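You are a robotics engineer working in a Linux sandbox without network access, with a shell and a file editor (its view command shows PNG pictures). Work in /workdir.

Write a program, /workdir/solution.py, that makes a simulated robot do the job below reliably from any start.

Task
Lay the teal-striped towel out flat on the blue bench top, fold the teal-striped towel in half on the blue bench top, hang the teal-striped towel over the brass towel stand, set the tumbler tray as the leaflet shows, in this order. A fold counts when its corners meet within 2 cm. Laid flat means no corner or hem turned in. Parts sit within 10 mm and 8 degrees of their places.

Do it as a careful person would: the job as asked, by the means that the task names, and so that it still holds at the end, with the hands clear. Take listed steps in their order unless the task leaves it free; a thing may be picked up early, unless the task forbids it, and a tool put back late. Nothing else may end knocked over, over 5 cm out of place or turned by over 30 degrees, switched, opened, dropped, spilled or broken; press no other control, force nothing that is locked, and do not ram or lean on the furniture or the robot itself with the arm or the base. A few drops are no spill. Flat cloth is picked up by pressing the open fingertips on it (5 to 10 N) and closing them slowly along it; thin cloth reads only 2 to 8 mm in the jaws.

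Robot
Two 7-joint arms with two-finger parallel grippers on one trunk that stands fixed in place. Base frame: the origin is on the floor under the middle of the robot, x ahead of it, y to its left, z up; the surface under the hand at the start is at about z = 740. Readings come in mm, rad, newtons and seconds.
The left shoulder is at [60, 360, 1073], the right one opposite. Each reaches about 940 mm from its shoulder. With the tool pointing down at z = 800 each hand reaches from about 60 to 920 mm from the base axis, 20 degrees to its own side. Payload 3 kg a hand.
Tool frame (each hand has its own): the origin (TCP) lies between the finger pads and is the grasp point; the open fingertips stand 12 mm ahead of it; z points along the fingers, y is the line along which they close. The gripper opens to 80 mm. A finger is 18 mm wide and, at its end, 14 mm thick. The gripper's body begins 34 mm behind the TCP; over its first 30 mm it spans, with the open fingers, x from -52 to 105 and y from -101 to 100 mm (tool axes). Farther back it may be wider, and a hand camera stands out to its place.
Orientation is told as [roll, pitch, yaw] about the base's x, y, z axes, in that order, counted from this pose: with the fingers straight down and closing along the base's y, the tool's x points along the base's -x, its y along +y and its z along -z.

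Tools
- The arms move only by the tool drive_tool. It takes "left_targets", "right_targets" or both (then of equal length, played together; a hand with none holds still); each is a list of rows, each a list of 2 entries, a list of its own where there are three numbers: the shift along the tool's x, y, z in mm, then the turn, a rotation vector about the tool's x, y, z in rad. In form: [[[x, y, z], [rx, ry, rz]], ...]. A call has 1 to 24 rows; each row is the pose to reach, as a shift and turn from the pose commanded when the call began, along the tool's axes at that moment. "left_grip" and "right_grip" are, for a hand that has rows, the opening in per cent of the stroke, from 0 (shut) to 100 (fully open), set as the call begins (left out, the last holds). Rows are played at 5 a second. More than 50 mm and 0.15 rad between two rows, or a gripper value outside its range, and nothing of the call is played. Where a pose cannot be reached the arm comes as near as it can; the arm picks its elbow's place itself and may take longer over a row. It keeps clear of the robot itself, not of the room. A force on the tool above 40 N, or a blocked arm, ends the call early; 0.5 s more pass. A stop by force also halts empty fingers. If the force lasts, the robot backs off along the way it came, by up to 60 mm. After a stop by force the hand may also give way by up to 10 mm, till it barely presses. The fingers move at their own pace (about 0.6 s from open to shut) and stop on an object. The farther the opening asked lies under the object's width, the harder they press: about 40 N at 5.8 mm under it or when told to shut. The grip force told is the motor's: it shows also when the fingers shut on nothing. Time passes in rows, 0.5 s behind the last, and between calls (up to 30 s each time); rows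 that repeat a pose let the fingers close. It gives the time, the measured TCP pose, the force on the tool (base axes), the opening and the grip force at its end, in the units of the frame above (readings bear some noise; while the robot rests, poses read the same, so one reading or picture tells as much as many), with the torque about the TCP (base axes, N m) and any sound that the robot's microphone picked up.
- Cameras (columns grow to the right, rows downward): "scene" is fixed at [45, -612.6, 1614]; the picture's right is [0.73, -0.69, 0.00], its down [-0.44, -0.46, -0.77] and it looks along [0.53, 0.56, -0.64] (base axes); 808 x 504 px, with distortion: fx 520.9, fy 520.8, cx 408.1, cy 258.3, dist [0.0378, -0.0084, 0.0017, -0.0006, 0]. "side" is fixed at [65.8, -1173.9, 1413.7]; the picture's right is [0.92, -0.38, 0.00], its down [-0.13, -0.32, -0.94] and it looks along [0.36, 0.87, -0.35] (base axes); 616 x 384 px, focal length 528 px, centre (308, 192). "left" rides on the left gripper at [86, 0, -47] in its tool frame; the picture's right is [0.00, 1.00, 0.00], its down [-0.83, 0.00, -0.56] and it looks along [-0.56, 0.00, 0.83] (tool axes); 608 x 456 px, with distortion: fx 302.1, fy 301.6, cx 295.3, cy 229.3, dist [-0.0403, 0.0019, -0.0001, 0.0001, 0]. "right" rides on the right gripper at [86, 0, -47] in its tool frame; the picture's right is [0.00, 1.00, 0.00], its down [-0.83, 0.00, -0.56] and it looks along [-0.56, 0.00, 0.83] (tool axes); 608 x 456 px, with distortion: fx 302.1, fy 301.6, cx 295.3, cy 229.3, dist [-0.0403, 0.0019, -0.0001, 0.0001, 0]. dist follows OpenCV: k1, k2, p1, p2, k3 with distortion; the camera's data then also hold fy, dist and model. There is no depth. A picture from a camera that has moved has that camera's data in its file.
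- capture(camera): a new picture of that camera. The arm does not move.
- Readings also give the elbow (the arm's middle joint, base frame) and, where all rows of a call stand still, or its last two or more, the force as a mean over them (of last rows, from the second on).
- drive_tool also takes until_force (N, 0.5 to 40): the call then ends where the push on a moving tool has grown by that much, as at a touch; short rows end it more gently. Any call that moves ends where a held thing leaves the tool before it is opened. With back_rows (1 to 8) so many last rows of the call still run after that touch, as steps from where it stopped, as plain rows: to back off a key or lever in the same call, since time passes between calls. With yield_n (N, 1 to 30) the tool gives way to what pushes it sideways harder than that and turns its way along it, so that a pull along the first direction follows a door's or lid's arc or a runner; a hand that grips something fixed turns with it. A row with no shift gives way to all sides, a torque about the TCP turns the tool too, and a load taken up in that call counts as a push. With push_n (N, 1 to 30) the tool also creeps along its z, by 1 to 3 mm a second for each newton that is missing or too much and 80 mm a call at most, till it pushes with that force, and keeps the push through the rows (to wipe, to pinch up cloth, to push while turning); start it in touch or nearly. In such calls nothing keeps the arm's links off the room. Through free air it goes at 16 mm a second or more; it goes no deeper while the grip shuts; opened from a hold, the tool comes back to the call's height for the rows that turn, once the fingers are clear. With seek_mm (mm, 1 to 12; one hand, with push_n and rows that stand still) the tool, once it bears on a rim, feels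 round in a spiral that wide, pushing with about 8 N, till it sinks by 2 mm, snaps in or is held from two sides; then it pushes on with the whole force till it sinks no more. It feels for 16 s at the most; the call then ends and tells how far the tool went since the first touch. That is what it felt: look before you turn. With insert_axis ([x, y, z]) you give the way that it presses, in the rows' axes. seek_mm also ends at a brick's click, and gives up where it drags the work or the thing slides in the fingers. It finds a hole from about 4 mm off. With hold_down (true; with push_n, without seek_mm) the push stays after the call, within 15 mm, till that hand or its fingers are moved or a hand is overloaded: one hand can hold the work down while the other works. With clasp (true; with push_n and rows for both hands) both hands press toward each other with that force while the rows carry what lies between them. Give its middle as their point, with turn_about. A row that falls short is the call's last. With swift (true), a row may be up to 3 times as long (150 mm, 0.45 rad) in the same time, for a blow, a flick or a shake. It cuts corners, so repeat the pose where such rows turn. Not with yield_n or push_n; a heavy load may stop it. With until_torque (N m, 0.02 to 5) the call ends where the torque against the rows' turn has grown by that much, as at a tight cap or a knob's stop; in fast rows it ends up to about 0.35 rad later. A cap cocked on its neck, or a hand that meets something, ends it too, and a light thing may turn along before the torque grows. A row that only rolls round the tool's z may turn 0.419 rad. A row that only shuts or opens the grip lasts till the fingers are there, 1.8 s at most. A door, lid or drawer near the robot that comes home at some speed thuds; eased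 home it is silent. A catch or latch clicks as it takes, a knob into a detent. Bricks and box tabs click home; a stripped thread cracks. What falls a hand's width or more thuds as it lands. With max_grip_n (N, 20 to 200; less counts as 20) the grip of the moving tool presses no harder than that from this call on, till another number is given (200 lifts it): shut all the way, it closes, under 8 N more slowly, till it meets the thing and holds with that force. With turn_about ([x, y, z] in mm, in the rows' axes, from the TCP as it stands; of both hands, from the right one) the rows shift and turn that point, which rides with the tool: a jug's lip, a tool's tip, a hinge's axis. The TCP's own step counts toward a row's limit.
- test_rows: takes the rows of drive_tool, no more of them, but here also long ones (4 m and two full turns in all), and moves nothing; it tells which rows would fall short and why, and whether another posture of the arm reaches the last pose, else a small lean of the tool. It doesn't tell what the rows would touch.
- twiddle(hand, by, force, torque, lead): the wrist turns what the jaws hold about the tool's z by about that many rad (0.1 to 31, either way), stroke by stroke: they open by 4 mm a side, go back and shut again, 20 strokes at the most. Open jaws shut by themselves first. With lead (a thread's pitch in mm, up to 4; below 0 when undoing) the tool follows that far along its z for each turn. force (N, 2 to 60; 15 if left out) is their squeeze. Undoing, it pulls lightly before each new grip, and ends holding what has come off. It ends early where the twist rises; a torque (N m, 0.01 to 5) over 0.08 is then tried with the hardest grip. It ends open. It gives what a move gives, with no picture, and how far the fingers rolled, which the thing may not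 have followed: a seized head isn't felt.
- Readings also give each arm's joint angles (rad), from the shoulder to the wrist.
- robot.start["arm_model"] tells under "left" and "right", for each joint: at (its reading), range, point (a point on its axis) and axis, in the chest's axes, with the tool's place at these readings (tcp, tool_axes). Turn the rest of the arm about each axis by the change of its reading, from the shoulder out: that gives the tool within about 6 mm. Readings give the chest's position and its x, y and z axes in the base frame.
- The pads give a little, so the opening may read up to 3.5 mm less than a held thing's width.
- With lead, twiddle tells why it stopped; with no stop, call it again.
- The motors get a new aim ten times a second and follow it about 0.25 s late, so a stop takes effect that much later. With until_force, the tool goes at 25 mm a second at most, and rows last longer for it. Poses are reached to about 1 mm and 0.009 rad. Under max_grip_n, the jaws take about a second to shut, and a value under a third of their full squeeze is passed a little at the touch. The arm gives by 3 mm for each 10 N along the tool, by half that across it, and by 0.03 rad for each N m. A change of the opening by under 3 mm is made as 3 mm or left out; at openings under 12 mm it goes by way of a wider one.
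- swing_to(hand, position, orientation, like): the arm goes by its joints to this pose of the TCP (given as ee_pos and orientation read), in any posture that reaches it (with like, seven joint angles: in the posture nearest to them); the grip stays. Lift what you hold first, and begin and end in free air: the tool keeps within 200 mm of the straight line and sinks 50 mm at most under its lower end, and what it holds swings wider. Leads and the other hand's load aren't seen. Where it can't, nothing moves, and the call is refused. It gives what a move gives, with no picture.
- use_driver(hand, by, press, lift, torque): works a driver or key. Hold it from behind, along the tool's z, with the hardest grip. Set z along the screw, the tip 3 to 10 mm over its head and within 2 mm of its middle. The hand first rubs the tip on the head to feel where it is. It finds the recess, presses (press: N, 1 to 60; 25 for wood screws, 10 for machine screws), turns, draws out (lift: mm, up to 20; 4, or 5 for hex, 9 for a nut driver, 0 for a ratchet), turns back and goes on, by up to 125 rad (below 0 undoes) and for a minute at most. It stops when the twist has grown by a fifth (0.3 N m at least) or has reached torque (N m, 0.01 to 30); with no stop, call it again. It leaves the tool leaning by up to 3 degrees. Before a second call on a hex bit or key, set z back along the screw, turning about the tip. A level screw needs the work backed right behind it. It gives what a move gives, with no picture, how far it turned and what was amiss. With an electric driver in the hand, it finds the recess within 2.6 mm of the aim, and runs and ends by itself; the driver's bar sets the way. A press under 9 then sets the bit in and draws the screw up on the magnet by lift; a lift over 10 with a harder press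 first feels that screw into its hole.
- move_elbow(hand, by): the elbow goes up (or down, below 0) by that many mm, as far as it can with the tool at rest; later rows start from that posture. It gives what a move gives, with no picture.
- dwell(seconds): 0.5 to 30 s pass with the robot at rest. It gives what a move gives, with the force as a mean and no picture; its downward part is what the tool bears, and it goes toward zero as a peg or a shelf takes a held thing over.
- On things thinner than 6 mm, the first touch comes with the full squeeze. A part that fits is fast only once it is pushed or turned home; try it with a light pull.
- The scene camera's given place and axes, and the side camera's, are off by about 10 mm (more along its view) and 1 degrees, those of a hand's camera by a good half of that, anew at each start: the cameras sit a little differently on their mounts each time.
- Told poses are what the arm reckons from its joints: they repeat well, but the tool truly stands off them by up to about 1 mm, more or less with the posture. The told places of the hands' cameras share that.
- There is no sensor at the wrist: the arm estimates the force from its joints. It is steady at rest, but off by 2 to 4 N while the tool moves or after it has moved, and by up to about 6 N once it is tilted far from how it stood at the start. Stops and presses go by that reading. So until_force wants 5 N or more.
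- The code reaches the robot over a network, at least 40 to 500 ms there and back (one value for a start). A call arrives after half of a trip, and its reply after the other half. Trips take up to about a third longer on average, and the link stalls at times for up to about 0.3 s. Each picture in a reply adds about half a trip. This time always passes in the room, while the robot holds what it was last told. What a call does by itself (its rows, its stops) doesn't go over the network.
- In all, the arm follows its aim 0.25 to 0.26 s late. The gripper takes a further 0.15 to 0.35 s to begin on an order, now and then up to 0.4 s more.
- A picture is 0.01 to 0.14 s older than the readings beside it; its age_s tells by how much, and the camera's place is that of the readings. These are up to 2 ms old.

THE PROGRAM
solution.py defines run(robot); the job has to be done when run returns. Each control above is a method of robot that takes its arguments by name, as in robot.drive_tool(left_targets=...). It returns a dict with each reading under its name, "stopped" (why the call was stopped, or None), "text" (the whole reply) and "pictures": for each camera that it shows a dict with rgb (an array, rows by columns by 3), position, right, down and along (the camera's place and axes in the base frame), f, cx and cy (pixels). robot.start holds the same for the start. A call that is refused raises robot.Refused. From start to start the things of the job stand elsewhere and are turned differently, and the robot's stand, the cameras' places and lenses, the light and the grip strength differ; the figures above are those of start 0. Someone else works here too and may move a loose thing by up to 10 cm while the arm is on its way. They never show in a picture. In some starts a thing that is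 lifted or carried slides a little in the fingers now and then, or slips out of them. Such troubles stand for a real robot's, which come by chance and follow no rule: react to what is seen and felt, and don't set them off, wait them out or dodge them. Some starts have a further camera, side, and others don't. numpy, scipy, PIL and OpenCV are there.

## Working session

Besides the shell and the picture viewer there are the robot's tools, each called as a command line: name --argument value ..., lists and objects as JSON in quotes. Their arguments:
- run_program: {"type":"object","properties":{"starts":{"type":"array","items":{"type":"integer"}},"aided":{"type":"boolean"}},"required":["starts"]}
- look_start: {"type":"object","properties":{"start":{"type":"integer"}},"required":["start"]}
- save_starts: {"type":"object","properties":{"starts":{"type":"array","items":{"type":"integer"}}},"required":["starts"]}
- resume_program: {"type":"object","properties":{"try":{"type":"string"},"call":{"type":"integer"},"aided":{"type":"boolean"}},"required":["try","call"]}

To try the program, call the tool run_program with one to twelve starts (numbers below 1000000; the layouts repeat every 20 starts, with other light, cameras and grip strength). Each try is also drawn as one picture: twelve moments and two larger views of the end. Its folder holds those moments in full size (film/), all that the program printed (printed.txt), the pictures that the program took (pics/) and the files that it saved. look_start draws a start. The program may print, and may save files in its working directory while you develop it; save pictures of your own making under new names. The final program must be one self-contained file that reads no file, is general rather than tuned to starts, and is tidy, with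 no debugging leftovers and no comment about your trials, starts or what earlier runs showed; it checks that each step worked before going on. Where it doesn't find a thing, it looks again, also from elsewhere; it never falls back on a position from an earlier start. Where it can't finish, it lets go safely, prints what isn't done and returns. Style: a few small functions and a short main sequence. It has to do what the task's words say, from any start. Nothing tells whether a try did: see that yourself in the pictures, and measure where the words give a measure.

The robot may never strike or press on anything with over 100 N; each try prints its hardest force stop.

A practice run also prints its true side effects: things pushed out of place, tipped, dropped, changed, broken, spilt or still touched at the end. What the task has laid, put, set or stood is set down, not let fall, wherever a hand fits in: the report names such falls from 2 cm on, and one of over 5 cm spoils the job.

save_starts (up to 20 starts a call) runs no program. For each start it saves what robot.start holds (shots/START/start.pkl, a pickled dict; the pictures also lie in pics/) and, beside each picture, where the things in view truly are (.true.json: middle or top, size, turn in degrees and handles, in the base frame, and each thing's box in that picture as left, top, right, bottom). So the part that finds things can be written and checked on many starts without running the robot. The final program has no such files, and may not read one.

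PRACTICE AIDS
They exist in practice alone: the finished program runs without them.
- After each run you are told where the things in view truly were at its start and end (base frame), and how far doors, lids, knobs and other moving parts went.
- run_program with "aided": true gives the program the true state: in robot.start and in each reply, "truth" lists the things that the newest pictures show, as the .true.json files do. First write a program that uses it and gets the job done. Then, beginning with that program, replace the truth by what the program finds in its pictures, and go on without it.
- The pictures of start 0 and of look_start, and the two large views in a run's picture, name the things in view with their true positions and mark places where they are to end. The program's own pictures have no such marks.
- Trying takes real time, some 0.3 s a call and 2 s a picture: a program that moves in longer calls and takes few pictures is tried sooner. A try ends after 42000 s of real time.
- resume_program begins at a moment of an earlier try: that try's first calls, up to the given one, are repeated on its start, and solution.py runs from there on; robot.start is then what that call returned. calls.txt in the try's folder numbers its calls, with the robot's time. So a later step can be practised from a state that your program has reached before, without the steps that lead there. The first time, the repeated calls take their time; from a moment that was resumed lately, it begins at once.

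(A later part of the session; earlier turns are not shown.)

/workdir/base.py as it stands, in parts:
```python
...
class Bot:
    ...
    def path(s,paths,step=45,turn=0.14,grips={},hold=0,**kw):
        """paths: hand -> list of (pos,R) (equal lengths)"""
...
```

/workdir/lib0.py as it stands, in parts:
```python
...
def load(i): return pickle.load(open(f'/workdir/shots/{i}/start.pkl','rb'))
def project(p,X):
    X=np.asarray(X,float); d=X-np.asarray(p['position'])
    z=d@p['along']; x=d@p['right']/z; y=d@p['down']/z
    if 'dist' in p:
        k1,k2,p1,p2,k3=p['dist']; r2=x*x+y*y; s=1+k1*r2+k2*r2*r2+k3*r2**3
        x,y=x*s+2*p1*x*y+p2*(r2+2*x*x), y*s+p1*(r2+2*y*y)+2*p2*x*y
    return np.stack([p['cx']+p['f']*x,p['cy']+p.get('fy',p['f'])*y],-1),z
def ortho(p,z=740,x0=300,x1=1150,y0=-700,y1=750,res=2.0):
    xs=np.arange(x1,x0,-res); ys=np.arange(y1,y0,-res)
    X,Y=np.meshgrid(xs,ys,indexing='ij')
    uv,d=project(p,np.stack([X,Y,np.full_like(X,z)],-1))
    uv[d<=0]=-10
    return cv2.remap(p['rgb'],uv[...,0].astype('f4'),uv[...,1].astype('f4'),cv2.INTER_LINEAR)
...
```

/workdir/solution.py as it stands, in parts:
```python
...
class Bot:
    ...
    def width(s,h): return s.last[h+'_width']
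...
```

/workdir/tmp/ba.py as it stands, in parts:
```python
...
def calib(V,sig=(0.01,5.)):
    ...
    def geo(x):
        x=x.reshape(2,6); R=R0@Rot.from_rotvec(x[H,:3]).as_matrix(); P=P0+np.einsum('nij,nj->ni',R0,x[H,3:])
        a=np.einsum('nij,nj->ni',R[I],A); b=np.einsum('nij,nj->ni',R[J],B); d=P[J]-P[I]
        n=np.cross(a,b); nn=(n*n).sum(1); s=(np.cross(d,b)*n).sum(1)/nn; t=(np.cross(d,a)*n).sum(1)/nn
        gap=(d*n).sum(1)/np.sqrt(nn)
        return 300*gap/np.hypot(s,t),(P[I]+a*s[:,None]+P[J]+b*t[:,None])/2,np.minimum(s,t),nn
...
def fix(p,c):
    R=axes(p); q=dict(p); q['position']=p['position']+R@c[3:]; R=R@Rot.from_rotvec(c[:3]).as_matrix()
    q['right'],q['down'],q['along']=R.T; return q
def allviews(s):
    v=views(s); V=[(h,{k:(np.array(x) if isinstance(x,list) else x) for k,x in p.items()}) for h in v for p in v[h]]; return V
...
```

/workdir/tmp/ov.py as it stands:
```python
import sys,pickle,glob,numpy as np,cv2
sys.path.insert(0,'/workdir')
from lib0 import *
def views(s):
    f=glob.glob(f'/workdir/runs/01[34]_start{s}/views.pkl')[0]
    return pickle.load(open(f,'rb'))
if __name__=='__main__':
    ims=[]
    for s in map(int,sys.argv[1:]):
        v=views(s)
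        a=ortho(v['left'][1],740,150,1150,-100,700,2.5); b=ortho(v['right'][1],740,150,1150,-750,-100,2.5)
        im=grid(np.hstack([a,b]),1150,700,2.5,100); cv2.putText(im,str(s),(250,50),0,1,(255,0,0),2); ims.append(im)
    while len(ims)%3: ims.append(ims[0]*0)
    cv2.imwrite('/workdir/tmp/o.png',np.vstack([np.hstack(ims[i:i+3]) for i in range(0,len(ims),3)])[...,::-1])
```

View /workdir/tmp/a.png

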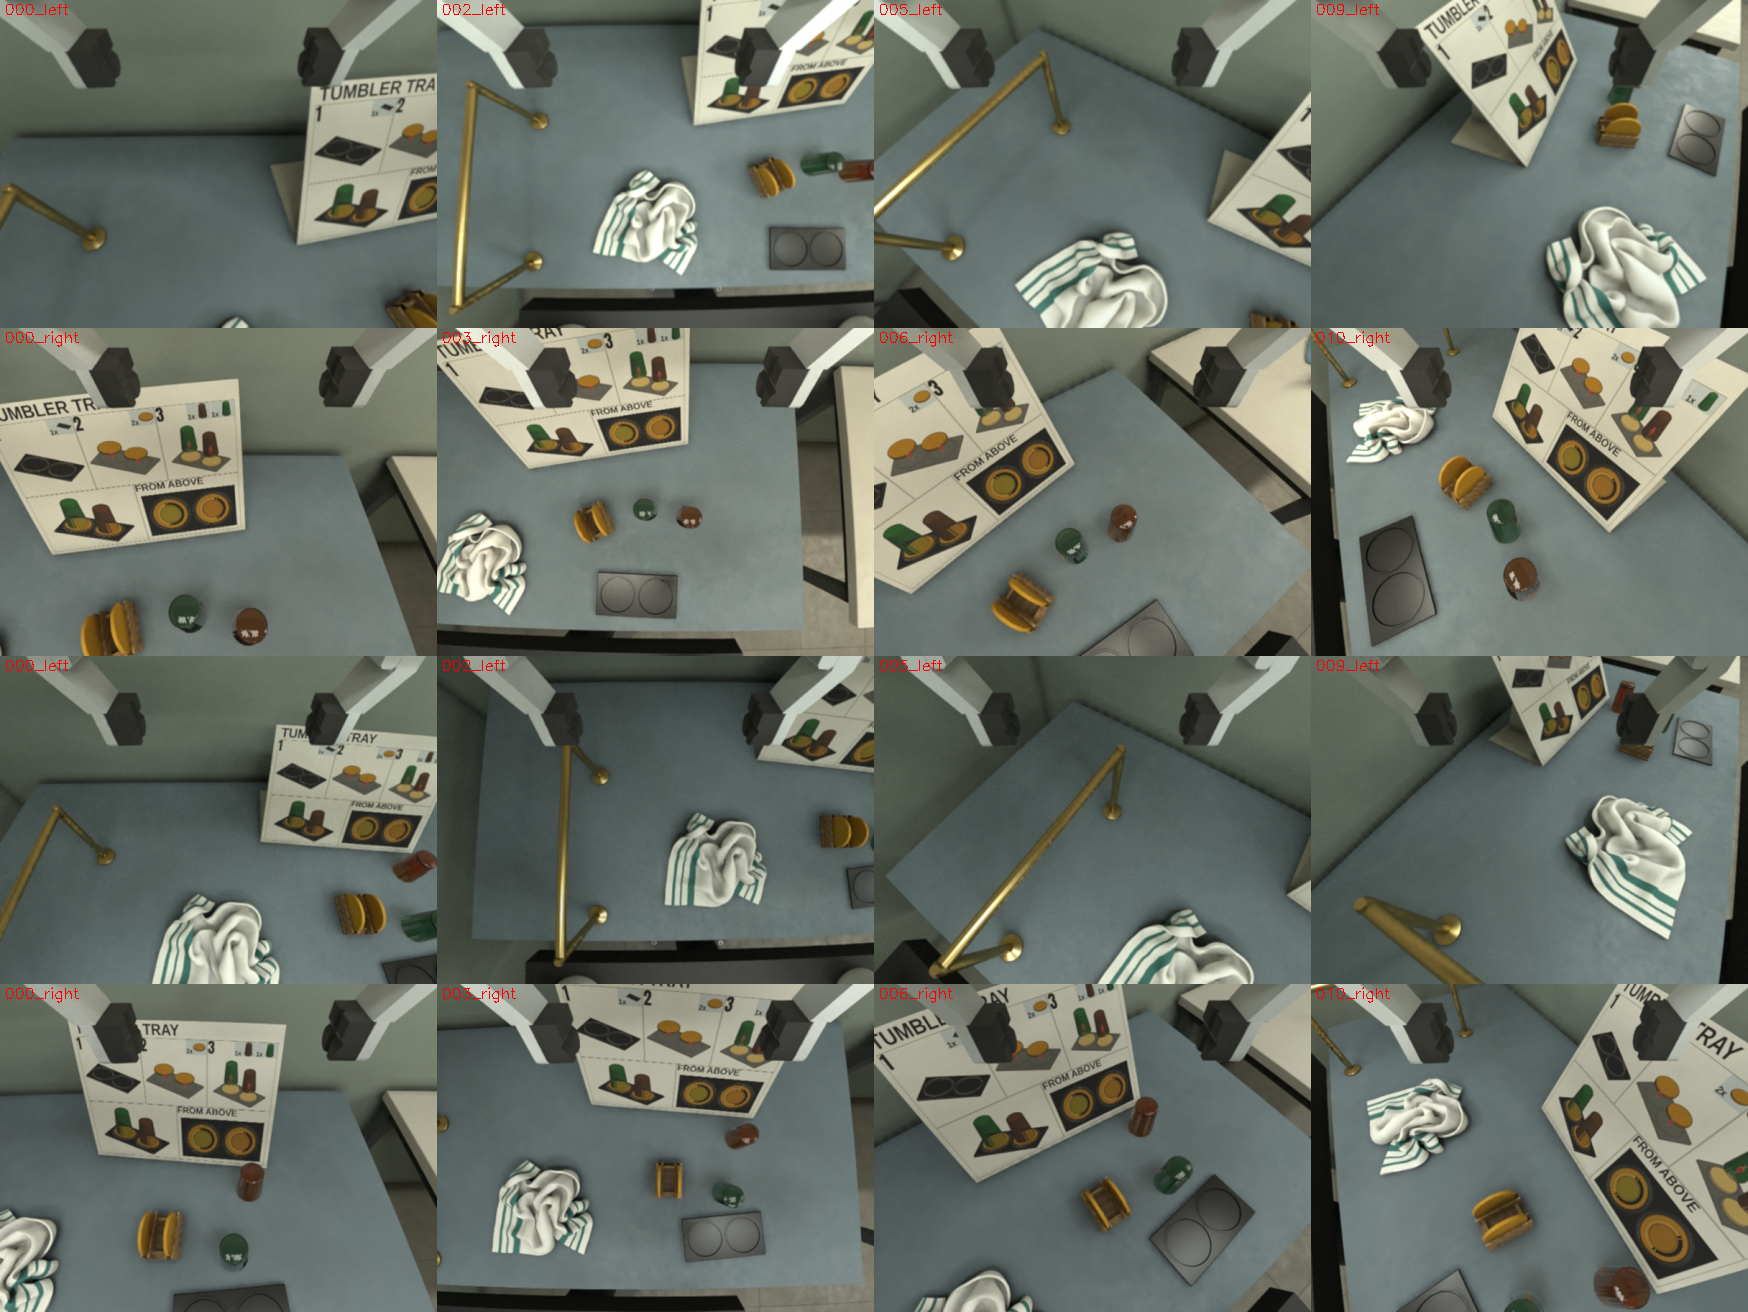

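```bash
cd /workdir && cat > tmp/col2.py <<'E'
import sys
sys.path.insert(0,'/workdir/tmp')
from ba import *
import matplotlib; matplotlib.use('Agg'); import matplotlib.pyplot as plt
fig,ax=plt.subplots(4,4,figsize=(18,13))
for r,(s,i) in enumerate([(63,5),(27,7),(22,6),(30,1)]):
    V=allviews(s); p=V[i][1]
    o=ortho(p,740,480,880,-600,500,5).reshape(-1,3).astype(float); o=o[o.sum(1)>20]; m=np.median(o,0)
    n=np.log((cv2.GaussianBlur(p['rgb'].astype('f4'),(0,0),.7)+2)/(m+2))[::-1,::-1]
    ax[r,0].imshow(p['rgb'][::-1,::-1])
    for c,(im,lo,hi) in enumerate([(n[...,0]-n[...,1],-.6,.6),(n[...,2]-n[...,1],-1.4,.2),(n[...,1],-1.2,.8)]):
        plt.colorbar(ax[r,c+1].imshow(im,vmin=lo,vmax=hi,cmap='nipy_spectral'),fraction=.035)
for a in ax.flat: a.axis('off')
plt.tight_layout(); plt.savefig('tmp/a.png',dpi=100)
E
python tmp/col2.py
```

```text
Traceback (most recent call last):
  File "/workdir/tmp/col2.py", line 4, in <module>
    import matplotlib; matplotlib.use('Agg'); import matplotlib.pyplot as plt
    ^^^^^^^^^^^^^^^^^
ModuleNotFoundError: No module named 'matplotlib'
```

View /workdir/tmp/a.png

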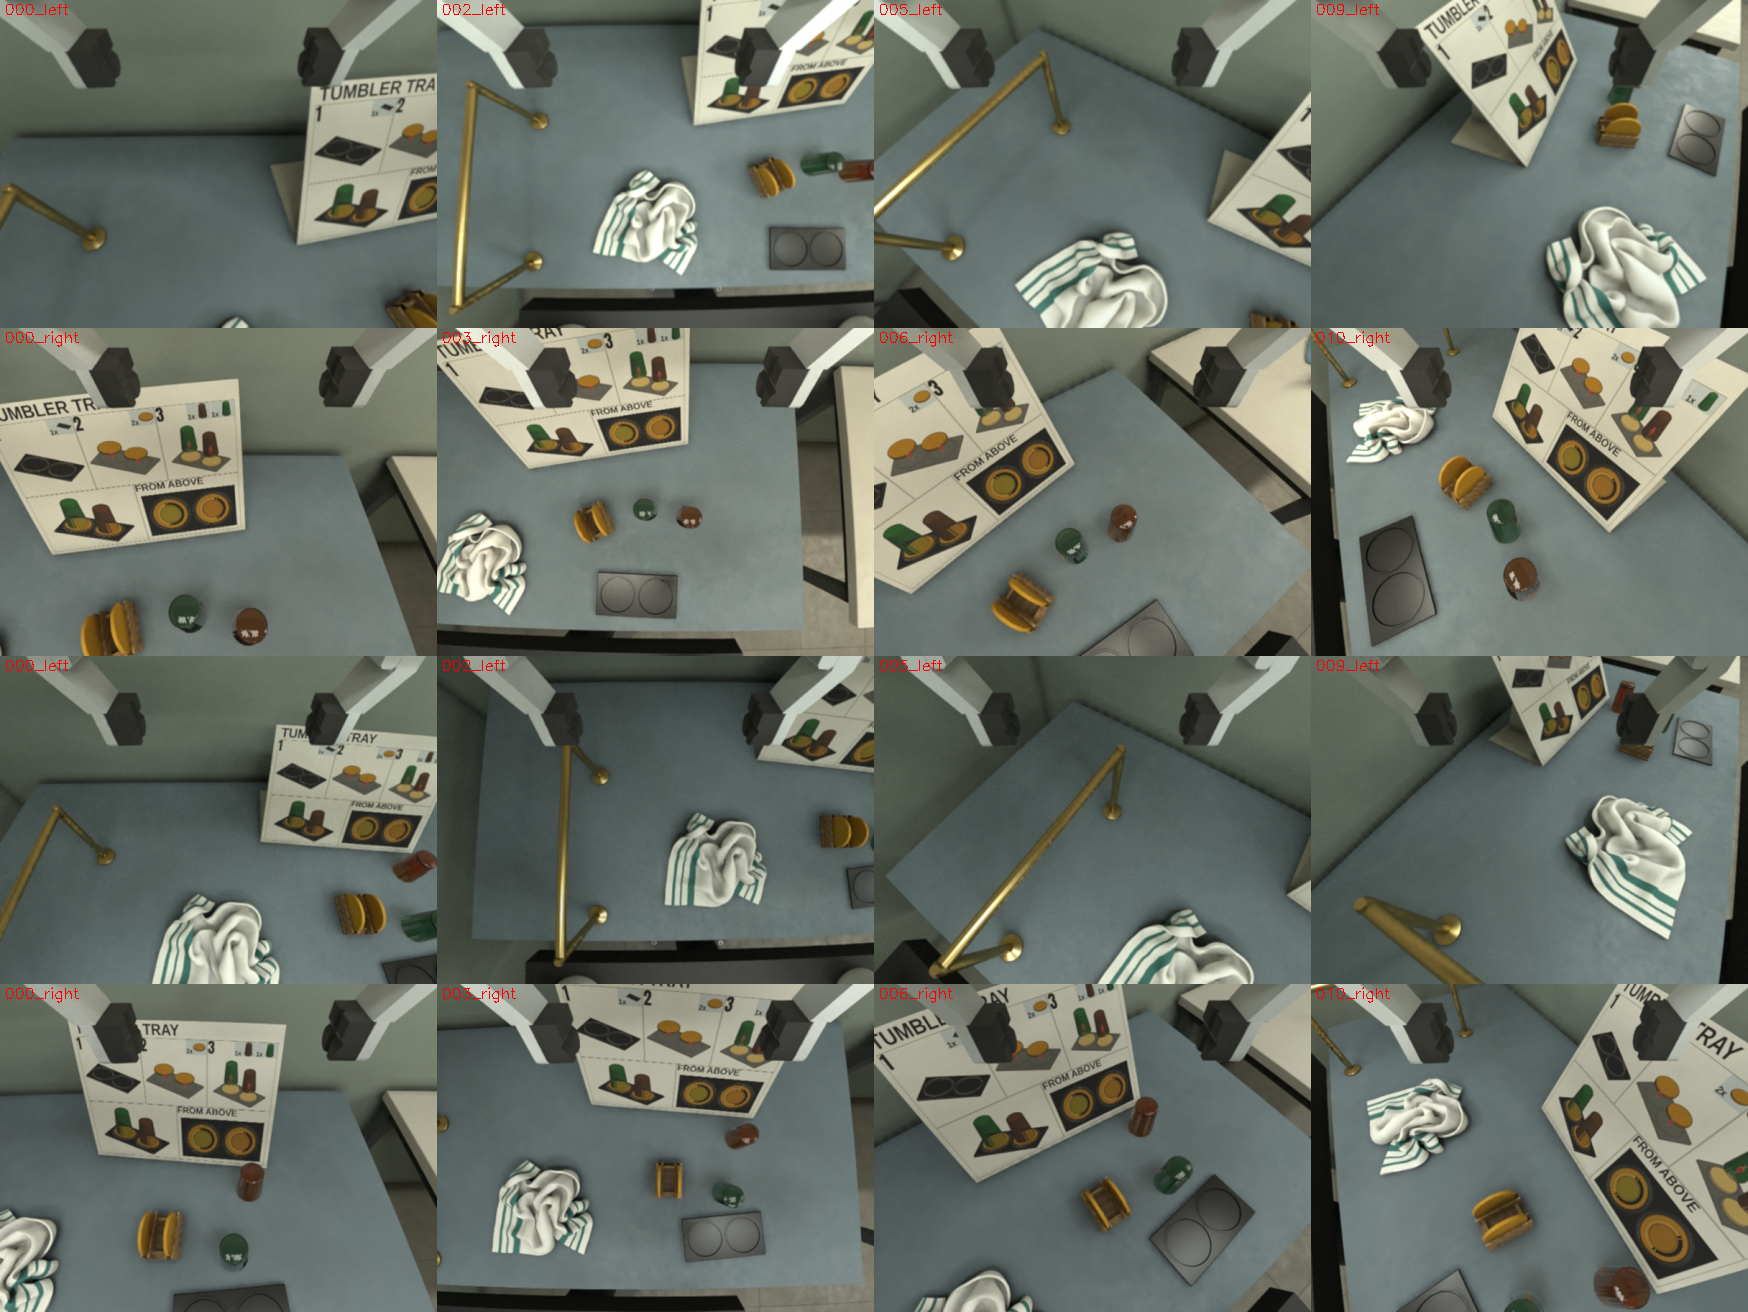

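```bash
cd /workdir && cat > tmp/col2.py <<'E'
import sys
sys.path.insert(0,'/workdir/tmp')
from ba import *
np.set_printoptions(precision=2,suppress=True,linewidth=220)
rng=np.random.default_rng(0)
def ball(c,r): return np.array(c)+rng.uniform(-1,1,(300,3))*r
u=np.array([np.cos(np.radians(72)),np.sin(np.radians(72)),0])
O={'green':ball([678,-288,783],[14,14,35]),'brown':ball([719,-385,783],[14,14,35]),'mat':np.r_[ball([838,-199,805],[8,1,8]),ball([824,-241,805],[8,1,8])],'rack':ball([833,-220,750],[20,20,5]),
'tray':ball([548,-314,746],[40,85,0]),'rail':ball([700,410,953],[150,2,2]),'foot':ball([517,410,743],[14,14,0]),'floor':ball([380,-100,740],[40,100,0]),'bench':ball([600,-520,740],[80,80,0]),'benchL':ball([650,330,740],[80,40,0]),'hem':ball([570,205,744],[25,15,0])}
for name,P in O.items():
  for s in (63,43):
    V=allviews(s); c=calib(V,(0.01,7.))[0]; out=[]
    for i,(h,p) in enumerate(V):
        if i%4==0: continue
        p=fix(p,c[i//4])
        o=ortho(p,740,480,880,-600,500,5).reshape(-1,3).astype(float); o=o[o.sum(1)>20]; m=np.median(o,0)
        n=np.log((cv2.GaussianBlur(p['rgb'].astype('f4'),(0,0),.7)+2)/(m+2)); uv,d=project(p,P); uv=uv.round().astype(int)
        if not((uv>=0)&(uv<[608,456])).all(): continue
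        q=n[uv[:,1],uv[:,0]]; f=np.stack([q[:,0]-q[:,1],q[:,2]-q[:,1],q[:,1]],1)
        lo,hi=np.percentile(f,[12,88],axis=0); out.append('%d a%+.2f%+.2f b%+.2f%+.2f L%+.1f%+.1f'%(i,lo[0],hi[0],lo[1],hi[1],lo[2],hi[2]))
    print(name,' | '.join(out[-4:]))
E
python tmp/col2.py
```

```text
green 3 a-0.48+0.01 b-0.41-0.18 L-1.1-0.7 | 5 a-0.26+0.02 b-0.28-0.07 L-0.6+0.1 | 6 a-0.30-0.13 b-0.33-0.23 L-0.8-0.6 | 7 a-0.26-0.10 b-0.32-0.20 L-0.8-0.5
green 3 a-0.55-0.08 b-0.51-0.27 L-1.3-0.7 | 5 a-0.26+0.01 b-0.29-0.09 L-0.6+0.0 | 6 a-0.29-0.14 b-0.35-0.24 L-0.8-0.6 | 7 a-0.26-0.09 b-0.32-0.21 L-0.7-0.5
brown 3 a+0.02+0.81 b-0.46-0.17 L-1.1-0.4 | 5 a+0.31+0.62 b-0.46-0.15 L-0.9-0.3 | 6 a+0.48+0.66 b-0.58-0.27 L-1.1-0.7 | 7 a+0.44+0.67 b-0.49-0.24 L-1.0-0.7
brown 3 a+0.01+0.93 b-0.62-0.18 L-1.3-0.5 | 5 a+0.31+0.64 b-0.49-0.16 L-0.9-0.4 | 6 a+0.48+0.69 b-0.61-0.29 L-1.1-0.8 | 7 a+0.45+0.66 b-0.49-0.27 L-1.0-0.7
mat 3 a+0.41+0.53 b-1.44-1.11 L-0.7-0.5 | 5 a+0.37+0.43 b-1.16-1.01 L-0.4+0.0 | 6 a+0.36+0.42 b-1.14-1.04 L-0.3+0.1 | 7 a+0.39+0.44 b-1.20-1.10 L-0.3-0.0
mat 3 a+0.42+0.57 b-1.80-1.38 L-0.8-0.6 | 5 a+0.37+0.44 b-1.22-0.96 L-0.4+0.1 | 6 a+0.37+0.43 b-1.19-1.03 L-0.2+0.2 | 7 a+0.39+0.43 b-1.17-1.09 L-0.3-0.0
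rack 3 a+0.31+0.46 b-1.18-0.44 L-1.2-0.3 | 5 a+0.32+0.40 b-1.05-0.43 L-1.0-0.0 | 6 a+0.33+0.40 b-1.01-0.45 L-0.8-0.1 | 7 a+0.35+0.42 b-1.15-0.49 L-0.3-0.0
rack 3 a+0.32+0.49 b-1.38-0.48 L-1.3-0.5 | 5 a+0.35+0.41 b-1.05-0.48 L-1.0-0.0 | 6 a+0.35+0.41 b-1.03-0.50 L-0.9-0.1 | 7 a+0.34+0.41 b-1.14-0.49 L-0.3-0.0
tray 3 a+0.09+0.14 b-0.14-0.09 L-1.2-0.8 | 5 a+0.08+0.12 b-0.08-0.03 L-0.9-0.5 | 6 a+0.10+0.15 b-0.15-0.08 L-1.2-1.0 | 7 a+0.10+0.16 b-0.12-0.04 L-1.2-0.8
tray 3 a+0.09+0.14 b-0.14-0.06 L-1.2-0.6 | 5 a+0.09+0.12 b-0.08-0.05 L-1.0-0.5 | 6 a+0.11+0.15 b-0.15-0.10 L-1.3-1.0 | 7 a+0.10+0.14 b-0.12-0.06 L-1.2-0.8
rail 2 a+0.27+0.30 b-0.64-0.57 L-0.2-0.0
rail 2 a+0.27+0.30 b-0.66-0.59 L-0.3-0.1
foot 1 a+0.04+0.30 b-0.65-0.04 L-0.4+0.3 | 2 a+0.03+0.29 b-0.64-0.02 L-0.3+0.4 | 7 a+0.09+0.11 b-0.10-0.08 L+0.1+0.2
foot 1 a+0.04+0.32 b-0.71-0.02 L-0.4+0.4 | 2 a+0.03+0.30 b-0.65-0.03 L-0.4+0.4 | 7 a+0.08+0.09 b-0.10-0.09 L+0.2+0.2
floor 1 a+0.11+0.13 b-0.12-0.10 L-0.1+0.0 | 3 a+0.11+0.13 b-0.12-0.10 L-0.0+0.1 | 5 a+0.07+0.12 b-0.14-0.05 L-1.2-0.4 | 7 a+0.11+0.14 b-0.15-0.11 L-0.6-0.4
floor 1 a+0.11+0.13 b-0.11-0.09 L-0.1+0.1 | 3 a+0.12+0.13 b-0.12-0.10 L+0.0+0.1 | 5 a+0.07+0.12 b-0.13-0.05 L-1.1-0.4 | 7 a+0.11+0.13 b-0.15-0.12 L-0.5-0.3
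bench 3 a+0.00+0.12 b-0.11+0.01 L-1.0+0.2 | 5 a-0.01+0.01 b-0.00+0.02 L+0.1+0.2 | 6 a-0.01+0.01 b-0.01+0.01 L+0.1+0.2
bench 3 a+0.00+0.04 b-0.07+0.00 L-0.7+0.2 | 5 a-0.01+0.01 b-0.01+0.01 L+0.1+0.1 | 6 a-0.01+0.01 b-0.01+0.00 L+0.0+0.1
benchL 1 a-0.01+0.01 b+0.00+0.02 L-0.0+0.1 | 2 a-0.01+0.01 b-0.00+0.01 L-0.1-0.0 | 7 a-0.01+0.10 b-0.11+0.02 L-0.9-0.0
benchL 1 a-0.01+0.01 b+0.00+0.02 L-0.1+0.1 | 2 a-0.01+0.01 b-0.00+0.01 L-0.1-0.0 | 7 a-0.01+0.11 b-0.11+0.01 L-0.9-0.0
hem 2 a-0.17+0.10 b-0.10-0.04 L+0.1+0.6 | 3 a-0.25+0.10 b-0.10-0.01 L+0.0+0.6 | 5 a-0.05+0.08 b-0.09-0.04 L+0.2+0.6 | 7 a+0.07+0.12 b-0.16-0.08 L-1.1+0.2
hem 2 a-0.24+0.10 b-0.11-0.07 L+0.0+0.7 | 3 a-0.31+0.11 b-0.11-0.08 L+0.0+0.7 | 5 a-0.05+0.08 b-0.10-0.07 L+0.2+0.7 | 7 a+0.09+0.12 b-0.12-0.08 L-1.1-0.8
```

```bash
mkdir -p /workdir/src && cd /workdir
cat > src/p1.py <<'E'
"""Lay a towel flat, fold it, hang it over its stand, then set the tumbler tray.

Lengths are in mm and angles in degrees, in the base frame. A hand's pose is
[x, y, z, roll, pitch, yaw]; the place of a thing on the bench is [x, y, yaw].
"""
import itertools
from collections import namedtuple

import cv2
import numpy as np
from scipy.optimize import least_squares
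from scipy.spatial.transform import Rotation

HANDS = ("left", "right")
SHOULDER = {"left": np.array([60, 360, 1073]), "right": np.array([60, -360, 1073])}
MID_YAW = {"left": -65, "right": 65}       # middle of each wrist's travel
CAMERA = np.array([86, 0, -47])            # hand camera in the tool frame
CAMERA_TILT = 34                           # between its view and the fingers

BENCH = 740
CLOTH = BENCH + 4
TOWEL_LENGTH, TOWEL_WIDTH = 480, 300
STRIPES = ((17, 24), (40, 44), (59, 77))   # teal, counted from a hem
INSET = 20                                 # a corner is pinched this far inside both edges
RAIL, RAIL_LENGTH = BENCH + 213, 360
LEAFLET_SLOPE, LEAFLET_HEIGHT = np.tan(np.radians(30)), 262
TRAY_FLOOR, RINGS = BENCH + 6, (47, -47)   # ring centres along the tray
MAT_RADIUS, MAT_CENTRE, SLOTS = 38, BENCH + 44, (22, -22)
GLASS_HEIGHT = 85


class Setback(Exception):
    """A step did not come out as it should."""


# ------------------------------------------------------------------ geometry

def unit(yaw):
    return np.array([np.cos(np.radians(yaw)), np.sin(np.radians(yaw))])


def bearing(vector):
    return np.degrees(np.arctan2(vector[1], vector[0]))


def wrap(angle, middle=0, period=360):
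    return (angle - middle + period / 2) % period - period / 2 + middle


def ramp(value, low, high):
    return np.clip((value - low) / (high - low), 0, 1)


def lattice(*ticks):
    return np.array(list(itertools.product(*ticks)), float)


def rod(start, end, count):
    return np.linspace(start, end, count)


def ring(radius, z, count=16):
    return np.array([[*(radius * unit(a)), z] for a in np.arange(count) * 360 / count])


def put(points, places):
    """Points of a thing's own frame in the base frame, for one place or many."""
    x, y, yaw = np.moveaxis(np.asarray(places, float)[..., None], -2, 0)
    u, v, z = np.asarray(points, float).T
    cos, sin = np.cos(np.radians(yaw)), np.sin(np.radians(yaw))
    return np.stack(np.broadcast_arrays(x + u * cos - v * sin, y + u * sin + v * cos, z), -1)


def axes_of(pose):
    turn = Rotation.from_euler("xyz", np.asarray(pose)[..., 3:], degrees=True)
    return turn.as_matrix() @ np.diag([-1, 1, -1])


def hand_pose(xy, z, yaw, pitch=0, roll=0):
    return np.array([xy[0], xy[1], z, roll, pitch, yaw], float)


def shifted(pose, dx=0, dy=0, dz=0):
    return pose + [dx, dy, dz, 0, 0, 0]


def backed_off(pose, distance):
    return shifted(pose, *(-distance * axes_of(pose)[:, 2]))


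def viewpoint(xy, distance, yaw=0, tilt=5, z=BENCH):
    """The hand's pose from which its camera looks at a point, `tilt` off the vertical."""
    pose = hand_pose(xy, z, yaw, CAMERA_TILT - tilt)
    sight = np.array([-np.sin(np.radians(CAMERA_TILT)), 0, np.cos(np.radians(CAMERA_TILT))])
    return shifted(pose, *(-axes_of(pose) @ (CAMERA + distance * sight)))


# ------------------------------------------------------------------ pictures

class View:
    """A hand camera's picture, with the correction of that camera's mount."""

    def __init__(self, picture, mount=np.zeros(6)):
        told = np.column_stack([picture[key] for key in ("right", "down", "along")])
        self.origin = picture["position"] + told @ mount[3:]
        self.axes = told @ Rotation.from_rotvec(mount[:3]).as_matrix()
        self.lens = np.array([[picture["f"], 0, picture["cx"]],
                              [0, picture.get("fy", picture["f"]), picture["cy"]], [0, 0, 1]])
        self.dist = np.array(picture.get("dist", np.zeros(5)), float)
        self.rgb = np.asarray(picture["rgb"])
        self.maps = {}

    def pixels(self, points):
        x, y, z = np.moveaxis((points - self.origin) @ self.axes, -1, 0)
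        x, y = x / np.maximum(z, 1), y / np.maximum(z, 1)
        r2 = np.minimum(x * x + y * y, 3)
        gain = 1 + self.dist[0] * r2 + self.dist[1] * r2 * r2
        return np.stack([x * gain, y * gain], -1) * np.diag(self.lens)[:2] + self.lens[:2, 2]

    def rays(self, pixels):
        """Unit directions in the camera's own axes."""
        flat = cv2.undistortPoints(pixels.reshape(-1, 1, 2), self.lens, self.dist)[:, 0]
        rays = np.column_stack([flat, np.ones(len(flat))])
        return rays / np.linalg.norm(rays, axis=1, keepdims=True)

    def read(self, image, points):
        """The image's values where the points appear; NaN outside the picture."""
        pixels = self.pixels(points).astype(np.float32).reshape(-1, 2)
        rows = np.resize(pixels, (len(pixels) // 1000 + 1, 1000, 2))
        values = cv2.remap(image, rows, None, cv2.INTER_LINEAR, borderValue=(np.nan,) * 3)
        return values.reshape(-1, *image.shape[2:])[:len(pixels)].reshape(
            points.shape[:-1] + image.shape[2:])

    def logs(self):
        return np.log(cv2.GaussianBlur(self.rgb.astype(np.float32), (0, 0), 0.7) + 2)

    def classify(self, tint, pose, opening):
        """Rate each pixel from 0 to 1 for each material, by its colour against the bench's."""
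        logs = self.logs()
        red, blue = (logs[..., c] - logs[..., 1] - tint[c] for c in (0, 2))
        bench = ramp(np.hypot(red, blue), 0.09, 0.04)
        light = logs[..., 1] - np.median(logs[..., 1][bench >= min(1, bench.max())])
        white = ramp(light + 1.5 * np.clip(red - blue, 0, 0.2), 0.35, 0.55) * ramp(blue, -0.35, -0.25)
        teal = ramp(red - 0.8 * blue, -0.05, -0.25)
        warm = ramp(red, 0.12, 0.22) * ramp(blue, -0.25, -0.4)
        maps = {"bench": bench * ramp(light, 0.5, 0.35), "teal": teal, "warm": warm,
                "cloth": np.minimum(white + teal, 1),
                "mat": warm * ramp(blue, -0.65, -0.95),
                "brass": warm * ramp(red, 0.45, 0.35),
                "green": ramp(blue, -0.08, -0.2) * ramp(red, 0.04, -0.04) * (1 - teal),
                "brown": ramp(red, 0.15, 0.35) * ramp(red + blue, -0.12, 0.02),
                "tray": ramp(red, 0.03, 0.07) * ramp(red - blue, 0.45, 0.35) * ramp(light, 0.3, 0.1)}
        hidden = np.zeros(light.shape, np.float32)
        for side in (1, -1):
            finger = [[x, side * (opening / 2 + y), z] for x in (-12, 12)
                      for y, z in ((-4, 14), (17, 14), (-4, -12), (17, -4), (8, -34), (46, -34))]
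            outline = self.pixels(pose[:3] + finger @ axes_of(pose).T).astype(np.int32)
            cv2.fillConvexPoly(hidden, cv2.convexHull(outline), np.nan)
        self.maps = {name: (cv2.GaussianBlur(image, (0, 0), 0.7) + hidden).astype(np.float32)
                     for name, image in maps.items()}
        return self


def bench_tint(views):
    """Log colour of the bench against its green, as these pictures of one camera show it."""
    spots = lattice(range(480, 880, 10), range(-600, 500, 10), [BENCH])
    colours = np.concatenate([view.read(view.logs(), spots) for view in views])
    return np.nanmedian(colours - colours[:, 1:2], axis=0)


def match_features(views):
    """Features seen in two views: the two views' numbers and the ray in each."""
    found = []
    for view in views:
        grey = cv2.cvtColor(view.rgb, cv2.COLOR_RGB2GRAY)
        keys, looks = cv2.SIFT_create(1200, contrastThreshold=0.015).detectAndCompute(grey, None)
        found.append((view.rays(cv2.KeyPoint_convert(keys) - 0.25), looks))
    pairs = [(i, j, found[i][0][best.queryIdx], found[j][0][best.trainIdx])
             for i, j in itertools.combinations(range(len(views)), 2)
             for best, second in cv2.BFMatcher().knnMatch(found[i][1], found[j][1], k=2)
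             if best.distance < 0.8 * second.distance]
    return [np.array(column) for column in zip(*pairs)]


def calibrate(shots):
    """The mounts that make the matched rays of (hand, picture) shots meet, and where they meet."""
    first, second, ray_a, ray_b = match_features([View(picture) for _, picture in shots])
    spread = np.tile(np.repeat([0.01, 7], 3), 2)

    def meet(guess):
        mounts = dict(zip(HANDS, (guess * spread).reshape(2, 6)))
        views = [View(picture, mounts[hand]) for hand, picture in shots]
        axes, origins = np.array([v.axes for v in views]), np.array([v.origin for v in views])
        a, b = np.einsum("nij,nj->ni", axes[first], ray_a), np.einsum("nij,nj->ni", axes[second], ray_b)
        base, normal = origins[second] - origins[first], np.cross(a, b)
        size = np.linalg.norm(normal, axis=1)
        s, t = ((np.cross(base, ray) * normal).sum(1) / size ** 2 for ray in (b, a))
        miss = views[0].lens[0, 0] * (base * normal).sum(1) / size / np.hypot(s, t)
        sound = (size > 0.1) & (np.minimum(s, t) > 200) & (np.minimum(s, t) < 1600)
        return miss, sound, origins[first] + a * s[:, None], mounts

    guess = np.zeros(12)
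    for gate, scale in ((15, 3), (4, 0.5), (1.5, 0.5)):
        miss, sound = meet(guess)[:2]
        keep = sound & (abs(miss) < gate)
        guess = least_squares(lambda g: np.r_[meet(g)[0][keep] / scale, g], guess, loss="soft_l1").x
    points, mounts = meet(guess)[2:]
    return mounts, points[keep]


# ------------------------------------------------------------ finding things

# A model is a list of (material, points, weight). Its first entry is its origin, which
# has to show that material; the weights are such that a perfect match scores 1.
Match = namedtuple("Match", "place score")


def glass_model(colour):
    skin = np.concatenate([ring(r, BENCH + z) for r, z in ((27, 3), (25, 42), (22, 83))])
    return [(colour, [[0, 0, BENCH + 42]], 0), (colour, skin, 1)]


def rack_model(slots):
    arcs = [[r * c, slot, MAT_CENTRE + r * s] for slot in slots for r in (28, MAT_RADIUS - 2)
            for c, s in map(unit, range(0, 181, 15))]
    above = [[(MAT_RADIUS + 6) * c, slot, MAT_CENTRE + (MAT_RADIUS + 6) * s] for slot in slots
             for c, s in map(unit, range(0, 181, 15))]
    return [("warm", [[0, 0, BENCH + 20]], 0), ("mat", arcs, 1), ("mat", above, -0.25)]


def tray_model():
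    def outline(margin, z):
        x, y = 100 + margin, 53 + margin
        corners = [[x, y, z], [-x, y, z], [-x, -y, z], [x, -y, z], [x, y, z]]
        return np.concatenate([rod(a, b, 10) for a, b in zip(corners, corners[1:])])
    rims = np.concatenate([outline(-2, BENCH + 7), outline(-8, BENCH + 7)])
    return [("tray", [[0, 0, TRAY_FLOOR]], 0), ("tray", rims, 1),
            ("tray", np.concatenate([outline(3, BENCH + 4), outline(9, BENCH + 4)]), -0.7)]


def stand_points(count):
    ends = [[-RAIL_LENGTH / 2, 0, RAIL], [RAIL_LENGTH / 2, 0, RAIL]]
    return np.concatenate([rod(*ends, count)] + [rod(end, [*end[:2], BENCH + 5], count) for end in ends])


def stand_model():
    rods = stand_points(10)
    skin = np.concatenate([rods + offset for offset in 4 * np.r_[np.eye(3), -np.eye(3)]])
    return [("brass", [[0, 0, RAIL]], 0), ("brass", skin, 1)]


def corner_model(side, z=CLOTH):
    """A towel's corner. The origin is its pinch point, x runs in along the long edge,
    and the hem runs on toward y * side."""
    def patch(along, across):
        return (lattice(along, across, [z]) - [INSET, INSET, 0]) * [1, side, 1]
    inside = (3, 9, 16, 24)
    border = np.r_[patch((-3, -7), inside), patch((3, 10, 20, 32, 50), (-3, -7))]
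    return [("teal", [[0, 0, z]], 0),
            ("cloth", np.r_[patch((3, 9), inside), patch((20, 32, 50), (3, 9))], 0.5),
            ("cloth", border, -0.5),
            ("teal", patch((19, 22, 42, 62, 68, 74), inside), 0.5),
            ("teal", patch((3, 12, 29, 35, 49, 54), inside), -0.5)]


def shown(views, material, points):
    """How much each point looks like a material, as a mean over the views that see it."""
    values = np.array([view.read(view.maps[material], points) for view in views])
    seen = ~np.isnan(values)
    return np.where(seen, values, 0).sum(0) / np.maximum(seen.sum(0), min(len(views), 2))


def score(views, model, places):
    return sum(weight * shown(views, material, put(points, places)).mean(-1)
               for material, points, weight in model[1:])


def refine(views, model, place, turn):
    steps = lattice((0, -1, 1), (0, -1, 1), (0, -1, 1)) * [3, 3, turn]
    for shrink in 0.85 ** np.arange(16):
        trials = place + steps * shrink
        scores = score(views, model, trials)
        place = trials[scores.argmax()]
    return Match(place, scores.max())


def search(views, model, spots, yaws=(0,), count=1):
    """The best matches of a model among spots on the bench, best first and well apart."""
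    material, origin, _ = model[0]
    there = shown(views, material, np.column_stack([spots, np.full(len(spots), origin[0][2])]))
    spots = spots[np.argsort(-there)[:min((there > 0.4).sum(), 2500)]]
    if not len(spots):
        return [Match(np.zeros(3), 0)]
    places = np.concatenate([np.column_stack([spots, np.full(len(spots), yaw)]) for yaw in yaws])
    scores = np.concatenate([score(views, model, part) for part in np.split(places, len(yaws))])
    matches = []
    for _ in range(count):
        place = places[scores.argmax()]
        matches.append(refine(views, model, place, np.ptp(yaws) / len(yaws) / 2))
        scores[np.linalg.norm(places[:, :2] - place[:2], axis=1) < 40] = -1
    return sorted(matches, key=lambda match: -match.score)


def around(xy, span, step=3):
    ticks = np.arange(-span, span + 1, step)
    return lattice(ticks, ticks) + xy[:2]


def find_front(views):
    """x of the bench's front edge."""
    xs = np.arange(120, 620, 2)
    spots = lattice(xs, range(-550, 400, 10), [BENCH]).reshape(len(xs), -1, 3)
    blue = np.median(shown(views, "bench", spots), axis=1)
    return xs[np.argmax(blue > 0.3)]


def find_leaflet(points, front):
    """The middle of the leaflet's lower edge with the way it faces, and its half width."""
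    points = points[(points[:, 0] > front + 280) & (abs(points[:, 2] - BENCH - 140) < 125)]
    best = np.zeros(len(points), bool)
    for yaw in np.arange(-40, 40, 0.5):
        depth = points[:, :2] @ unit(yaw) - (points[:, 2] - BENCH) * LEAFLET_SLOPE
        near = abs(depth[:, None] - depth[::5]) < 4
        on = near[:, near.sum(0).argmax()]
        if on.sum() > best.sum():
            best, facing, distance = on, yaw, np.median(depth[on])
    if best.sum() < 30:
        raise Setback("the leaflet was not found")
    low, high = np.percentile(points[best, :2] @ unit(facing + 90), [1, 99])
    middle = distance * unit(facing) + (low + high) / 2 * unit(facing + 90)
    return np.array([*middle, facing]), (high - low) / 2 + 30
E
cat > tmp/off.py <<'E'
import sys,time,pickle,os
sys.path[:0]=['/workdir/src','/workdir/tmp']
from p1 import *
from ba import allviews
np.set_printoptions(precision=1,suppress=True,linewidth=220)
NOM=np.array([[0,1,0],[-0.829,0,-0.559],[-0.559,0,0.829]]).T
def pose_of(p):
    R=np.column_stack([p[k] for k in('right','down','along')])@NOM.T
    return np.r_[p['position']-R@CAMERA,Rotation.from_matrix(R@np.diag([-1,1,-1])).as_euler('xyz',degrees=True)]
def world(s):
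    f=f'/workdir/tmp/cal{s}.pkl'; shots=allviews(s)
    if not os.path.exists(f): pickle.dump(calibrate(shots),open(f,'wb'))
    mounts,pts=pickle.load(open(f,'rb'))
    tint={h:bench_tint([View(p) for hh,p in shots if hh==h]) for h in HANDS}
    return [View(p,mounts[h]).classify(tint[h],pose_of(p),80) for h,p in shots],pts
ALL=[43,63,83,20,21,22]+list(range(24,40))
if __name__=='__main__':
  res={}
  for s in list(map(int,sys.argv[1:])) or ALL:
    t=time.time(); V,pts=world(s); t1=time.time()
    front=find_front([V[1],V[5]]); leaf,hw=find_leaflet(pts,front)
    spots=lattice(np.arange(front,front+520,4),np.arange(-720,620,4)); spots=spots[(spots-leaf[:2])@unit(leaf[2])<np.where(abs((spots-leaf[:2])@unit(leaf[2]+90))<hw,0,999)]
    out={}
    for n,m,y in [('stand',stand_model(),range(-15,16,3)),('tray',tray_model(),range(0,180,10)),('rack',rack_model(SLOTS),range(-90,90,10)),('green',glass_model('green'),(0,)),('brown',glass_model('brown'),(0,))]:
        out[n]=search(V,m,spots,y)[0]
    res[s]=dict(front=front,leaf=(leaf,hw),**{n:m.place for n,m in out.items()})
    print(s,front,'leaf',leaf.round(),round(hw),*['%s %.2f'%(m.place if n in('stand','tray','rack') else m.place[:2],m.score) for n,m in out.items()],'t %.1f %.1f'%(t1-t,time.time()-t1))
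  if len(res)>20: pickle.dump(res,open('/workdir/tmp/layouts.pkl','wb'))
E
python tmp/off.py
```

```text
43 466 leaf [929. -37.  -6.] 210 [710.5 408.7   0. ] 0.71 [ 548.6 -314.4   85.1] 0.76 [ 827.8 -221.7  -15.3] 0.78 [ 676.3 -288.7] 0.58 [ 718.6 -385.6] 0.63 t 0.9 2.5
63 466 leaf [930. -32.  -6.] 221 [710.2 410.1   0. ] 0.78 [ 549.2 -312.9   84.9] 0.75 [ 827.3 -220.4  -15.3] 0.78 [ 675.9 -288.8] 0.56 [ 718.3 -384.3] 0.61 t 1.1 3.0
83 464 leaf [926. -35.  -6.] 215 [709.9 410.3  -0.1] 0.78 [ 547.  -312.3   84.7] 0.76 [ 825.6 -218.5  -16.2] 0.80 [ 674.9 -286.3] 0.56 [ 716.2 -382.8] 0.62 t 0.7 2.5
20 264 leaf [657.  15.  -2.] 217 [507.4 410.5  -1.2] 0.76 [ 405.8 -219.3   97.6] 0.81 [ 554.3 -204.3   -1.5] 0.78 [ 537.4 -311.5] 0.48 [ 701.5 -355.3] 0.67 t 0.7 2.9
21 364 leaf [ 799. -119.   -0.] 212 [609.4 411.   -0.3] 0.76 [ 478.9 -162.    84.7] 0.77 [ 715.  -204.9   22.8] 0.70 [ 749.7 -309.6] 0.51 [ 655.5 -331.8] 0.58 t 0.9 2.9
22 314 leaf [756. -27.   1.] 210 [559.2 359.6  -0.3] 0.71 [ 423.9 -335.6   80. ] 0.73 [ 684.1 -341.2   -1.1] 0.77 [ 564.5 -385.2] 0.54 [ 660.4 -439.7] 0.60 t 0.9 2.3
24 314 leaf [792. -43.   0.] 220 [559.7 459.    0.3] 0.81 [ 429.4 -275.    83.2] 0.78 [ 598.2 -230.1   22.3] 0.73 [ 561.2 -376.8] 0.51 [ 698.2 -377.6] 0.66 t 0.7 2.8
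25 214 leaf [ 608. -170.    5.] 222 [457.2 260.1  -0.6] 0.61 [ 321.9 -374.1   85.3] 0.25 [ 450.8 -353.1   30.9] 0.68 [ 349.3 -571.9] 0.21 [ 624.9 -443.1] 0.54 t 0.8 1.3
26 212 leaf [ 611. -104.  -14.] 225 [458.1 261.8  -0.5] 0.65 [ 328.6 -586.    68.5] 0.78 [ 396.9 -344.7  -15.8] 0.82 [ 464.4 -537.7] 0.61 [ 640.7 -543.2] 0.68 t 0.8 2.0
27 266 leaf [711. -55.  10.] 217 [506.9 359.6  -0.6] 0.75 [ 391.2 -383.1   98.7] 0.85 [ 593.3 -275.5   21.7] 0.76 [ 521.3 -414.5] 0.57 [ 711.  -422.9] 0.66 t 0.7 2.4
28 216 leaf [ 633. -167.   -6.] 221 [456.  361.4  -1. ] 0.70 [ 334.3 -437.3   73.2] 0.74 [ 525.5 -282.2  -30.9] 0.72 [ 465.5 -458. ] 0.53 [ 600.7 -480. ] 0.65 t 0.7 2.3
29 216 leaf [615. -31.  -0.] 220 [457.1 461.7  -1.6] 0.63 [ 305.3 -292.8   83.6] 0.68 [522.4 -99.6 -30. ] 0.78 [ 430.  -303.7] 0.45 [ 630.4 -360.6] 0.63 t 0.9 2.6
30 216 leaf [ 672. -265.   -6.] 222 [460.6 261.7  -0.2] 0.66 [ 309.  -568.   105.3] 0.81 [ 529.  -371.7    7.7] 0.76 [ 519.2 -462.6] 0.52 [ 567.2 -574.9] 0.70 t 0.6 1.9
31 216 leaf [ 651. -144.    9.] 221 [457.  460.5  -1.4] 0.69 [ 306.9 -229.9   88. ] 0.75 [ 484.4 -131.2   25.7] 0.80 [ 517.9 -255.4] 0.52 [ 501.2 -356.7] 0.55 t 0.7 2.6
32 314 leaf [663. -85.   4.] 223 [559.  460.6  -0.5] 0.70 [ 407.  -258.4   84.7] 0.81 [ 551.  -163.2  -22.5] 0.81 [ 589.  -266.3] 0.54 [ 685.4 -383.4] 0.65 t 0.8 2.7
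33 368 leaf [805. -58. -12.] 229 [609.5 410.7  -0.3] 0.86 [ 468.  -296.1   55.3] 0.79 [ 625.4 -202.6    3.9] 0.79 [ 650.4 -295.7] 0.51 [ 692.  -406.8] 0.62 t 0.7 2.9
34 366 leaf [784.   1.   7.] 217 [608.7 409.6  -0.2] 0.82 [ 454.9 -319.   102.9] 0.78 [ 672.9 -244.5   20.8] 0.75 [ 611.8 -421. ] 0.57 [ 726.  -402.7] 0.67 t 0.7 3.1
35 316 leaf [ 715. -224.    0.] 207 [557.2 360.   -0.2] 0.77 [ 424.  -277.2  102.4] 0.83 [ 621.8 -313.5   -9.7] 0.75 [ 564. -489.] 0.62 [ 659.3 -410.8] 0.60 t 0.8 2.3
36 266 leaf [705.  27. -11.] 224 [508.  410.7  -0.6] 0.72 [ 382.1 -366.2   72.9] 0.80 [ 591.4 -195.7  -16.6] 0.78 [ 630.3 -308.3] 0.51 [ 585.3 -423.4] 0.58 t 0.7 2.8
37 316 leaf [716.  40. -12.] 221 [560.9 456.5   1.2] 0.79 [ 427.7 -151.3   70. ] 0.76 [ 570.  -202.6   -0.1] 0.73 [ 477.2 -335.5] 0.47 [ 734.1 -372. ] 0.66 t 0.7 2.6
38 266 leaf [685. -54. -18.] 217 [506.7 410.9  -1. ] 0.74 [ 386.5 -280.4   78.7] 0.81 [ 548.4 -217.1  -10. ] 0.77 [ 519.1 -349.9] 0.50 [ 625.4 -417. ] 0.65 t 0.8 3.0
39 214 leaf [ 658. -310.   -6.] 218 [457.2 310.8  -0.7] 0.72 [ 342.1 -442.1   94.7] 0.77 [ 482.8 -307.5   -1.6] 0.80 [ 450.7 -444.8] 0.50 [ 586.3 -483. ] 0.67 t 0.7 2.2
```

```bash
cd /workdir && cat > tmp/show.py <<'E'
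import sys
sys.path[:0]=['/workdir/tmp']
from off import *
COL={'bench':(0,0,110),'cloth':(255,255,255),'teal':(-255,0,0),'mat':(255,160,0),'brass':(90,90,0),'green':(0,255,0),'brown':(255,0,0),'tray':(130,60,130)}
def paint(v):
    im=np.zeros(v.rgb.shape)
    for k,c in COL.items(): im+=np.nan_to_num(v.maps[k])[...,None]*c
    return np.clip(im,0,255).astype('u1')
def dots(im,v,model,place,sc=1):
    for mat,pts,w in model[1:]:
        for u in v.pixels(put(pts,place)): cv2.circle(im,tuple(((u+.5)*sc-.5).round().astype(int).tolist()),0 if sc==1 else 1,(255,0,255) if w>0 else (0,255,255),-1)
    return im
if __name__=='__main__':
    L=pickle.load(open('/workdir/tmp/layouts.pkl','rb')); rows=[]
    for s,i in [(25,5),(63,7),(29,1)]:
        V,_=world(s); v=V[i]; im=v.rgb.copy()
        for n,m in [('stand',stand_model()),('tray',tray_model()),('rack',rack_model(SLOTS)),('green',glass_model('green')),('brown',glass_model('brown'))]: dots(im,v,m,L[s][n])
        rows.append(np.vstack([im[::-1,::-1],paint(v)[::-1,::-1]]))
    cv2.imwrite('/workdir/tmp/a.png',np.hstack(rows)[...,::-1])
E
python tmp/show.py
```

```text
(no output)
```

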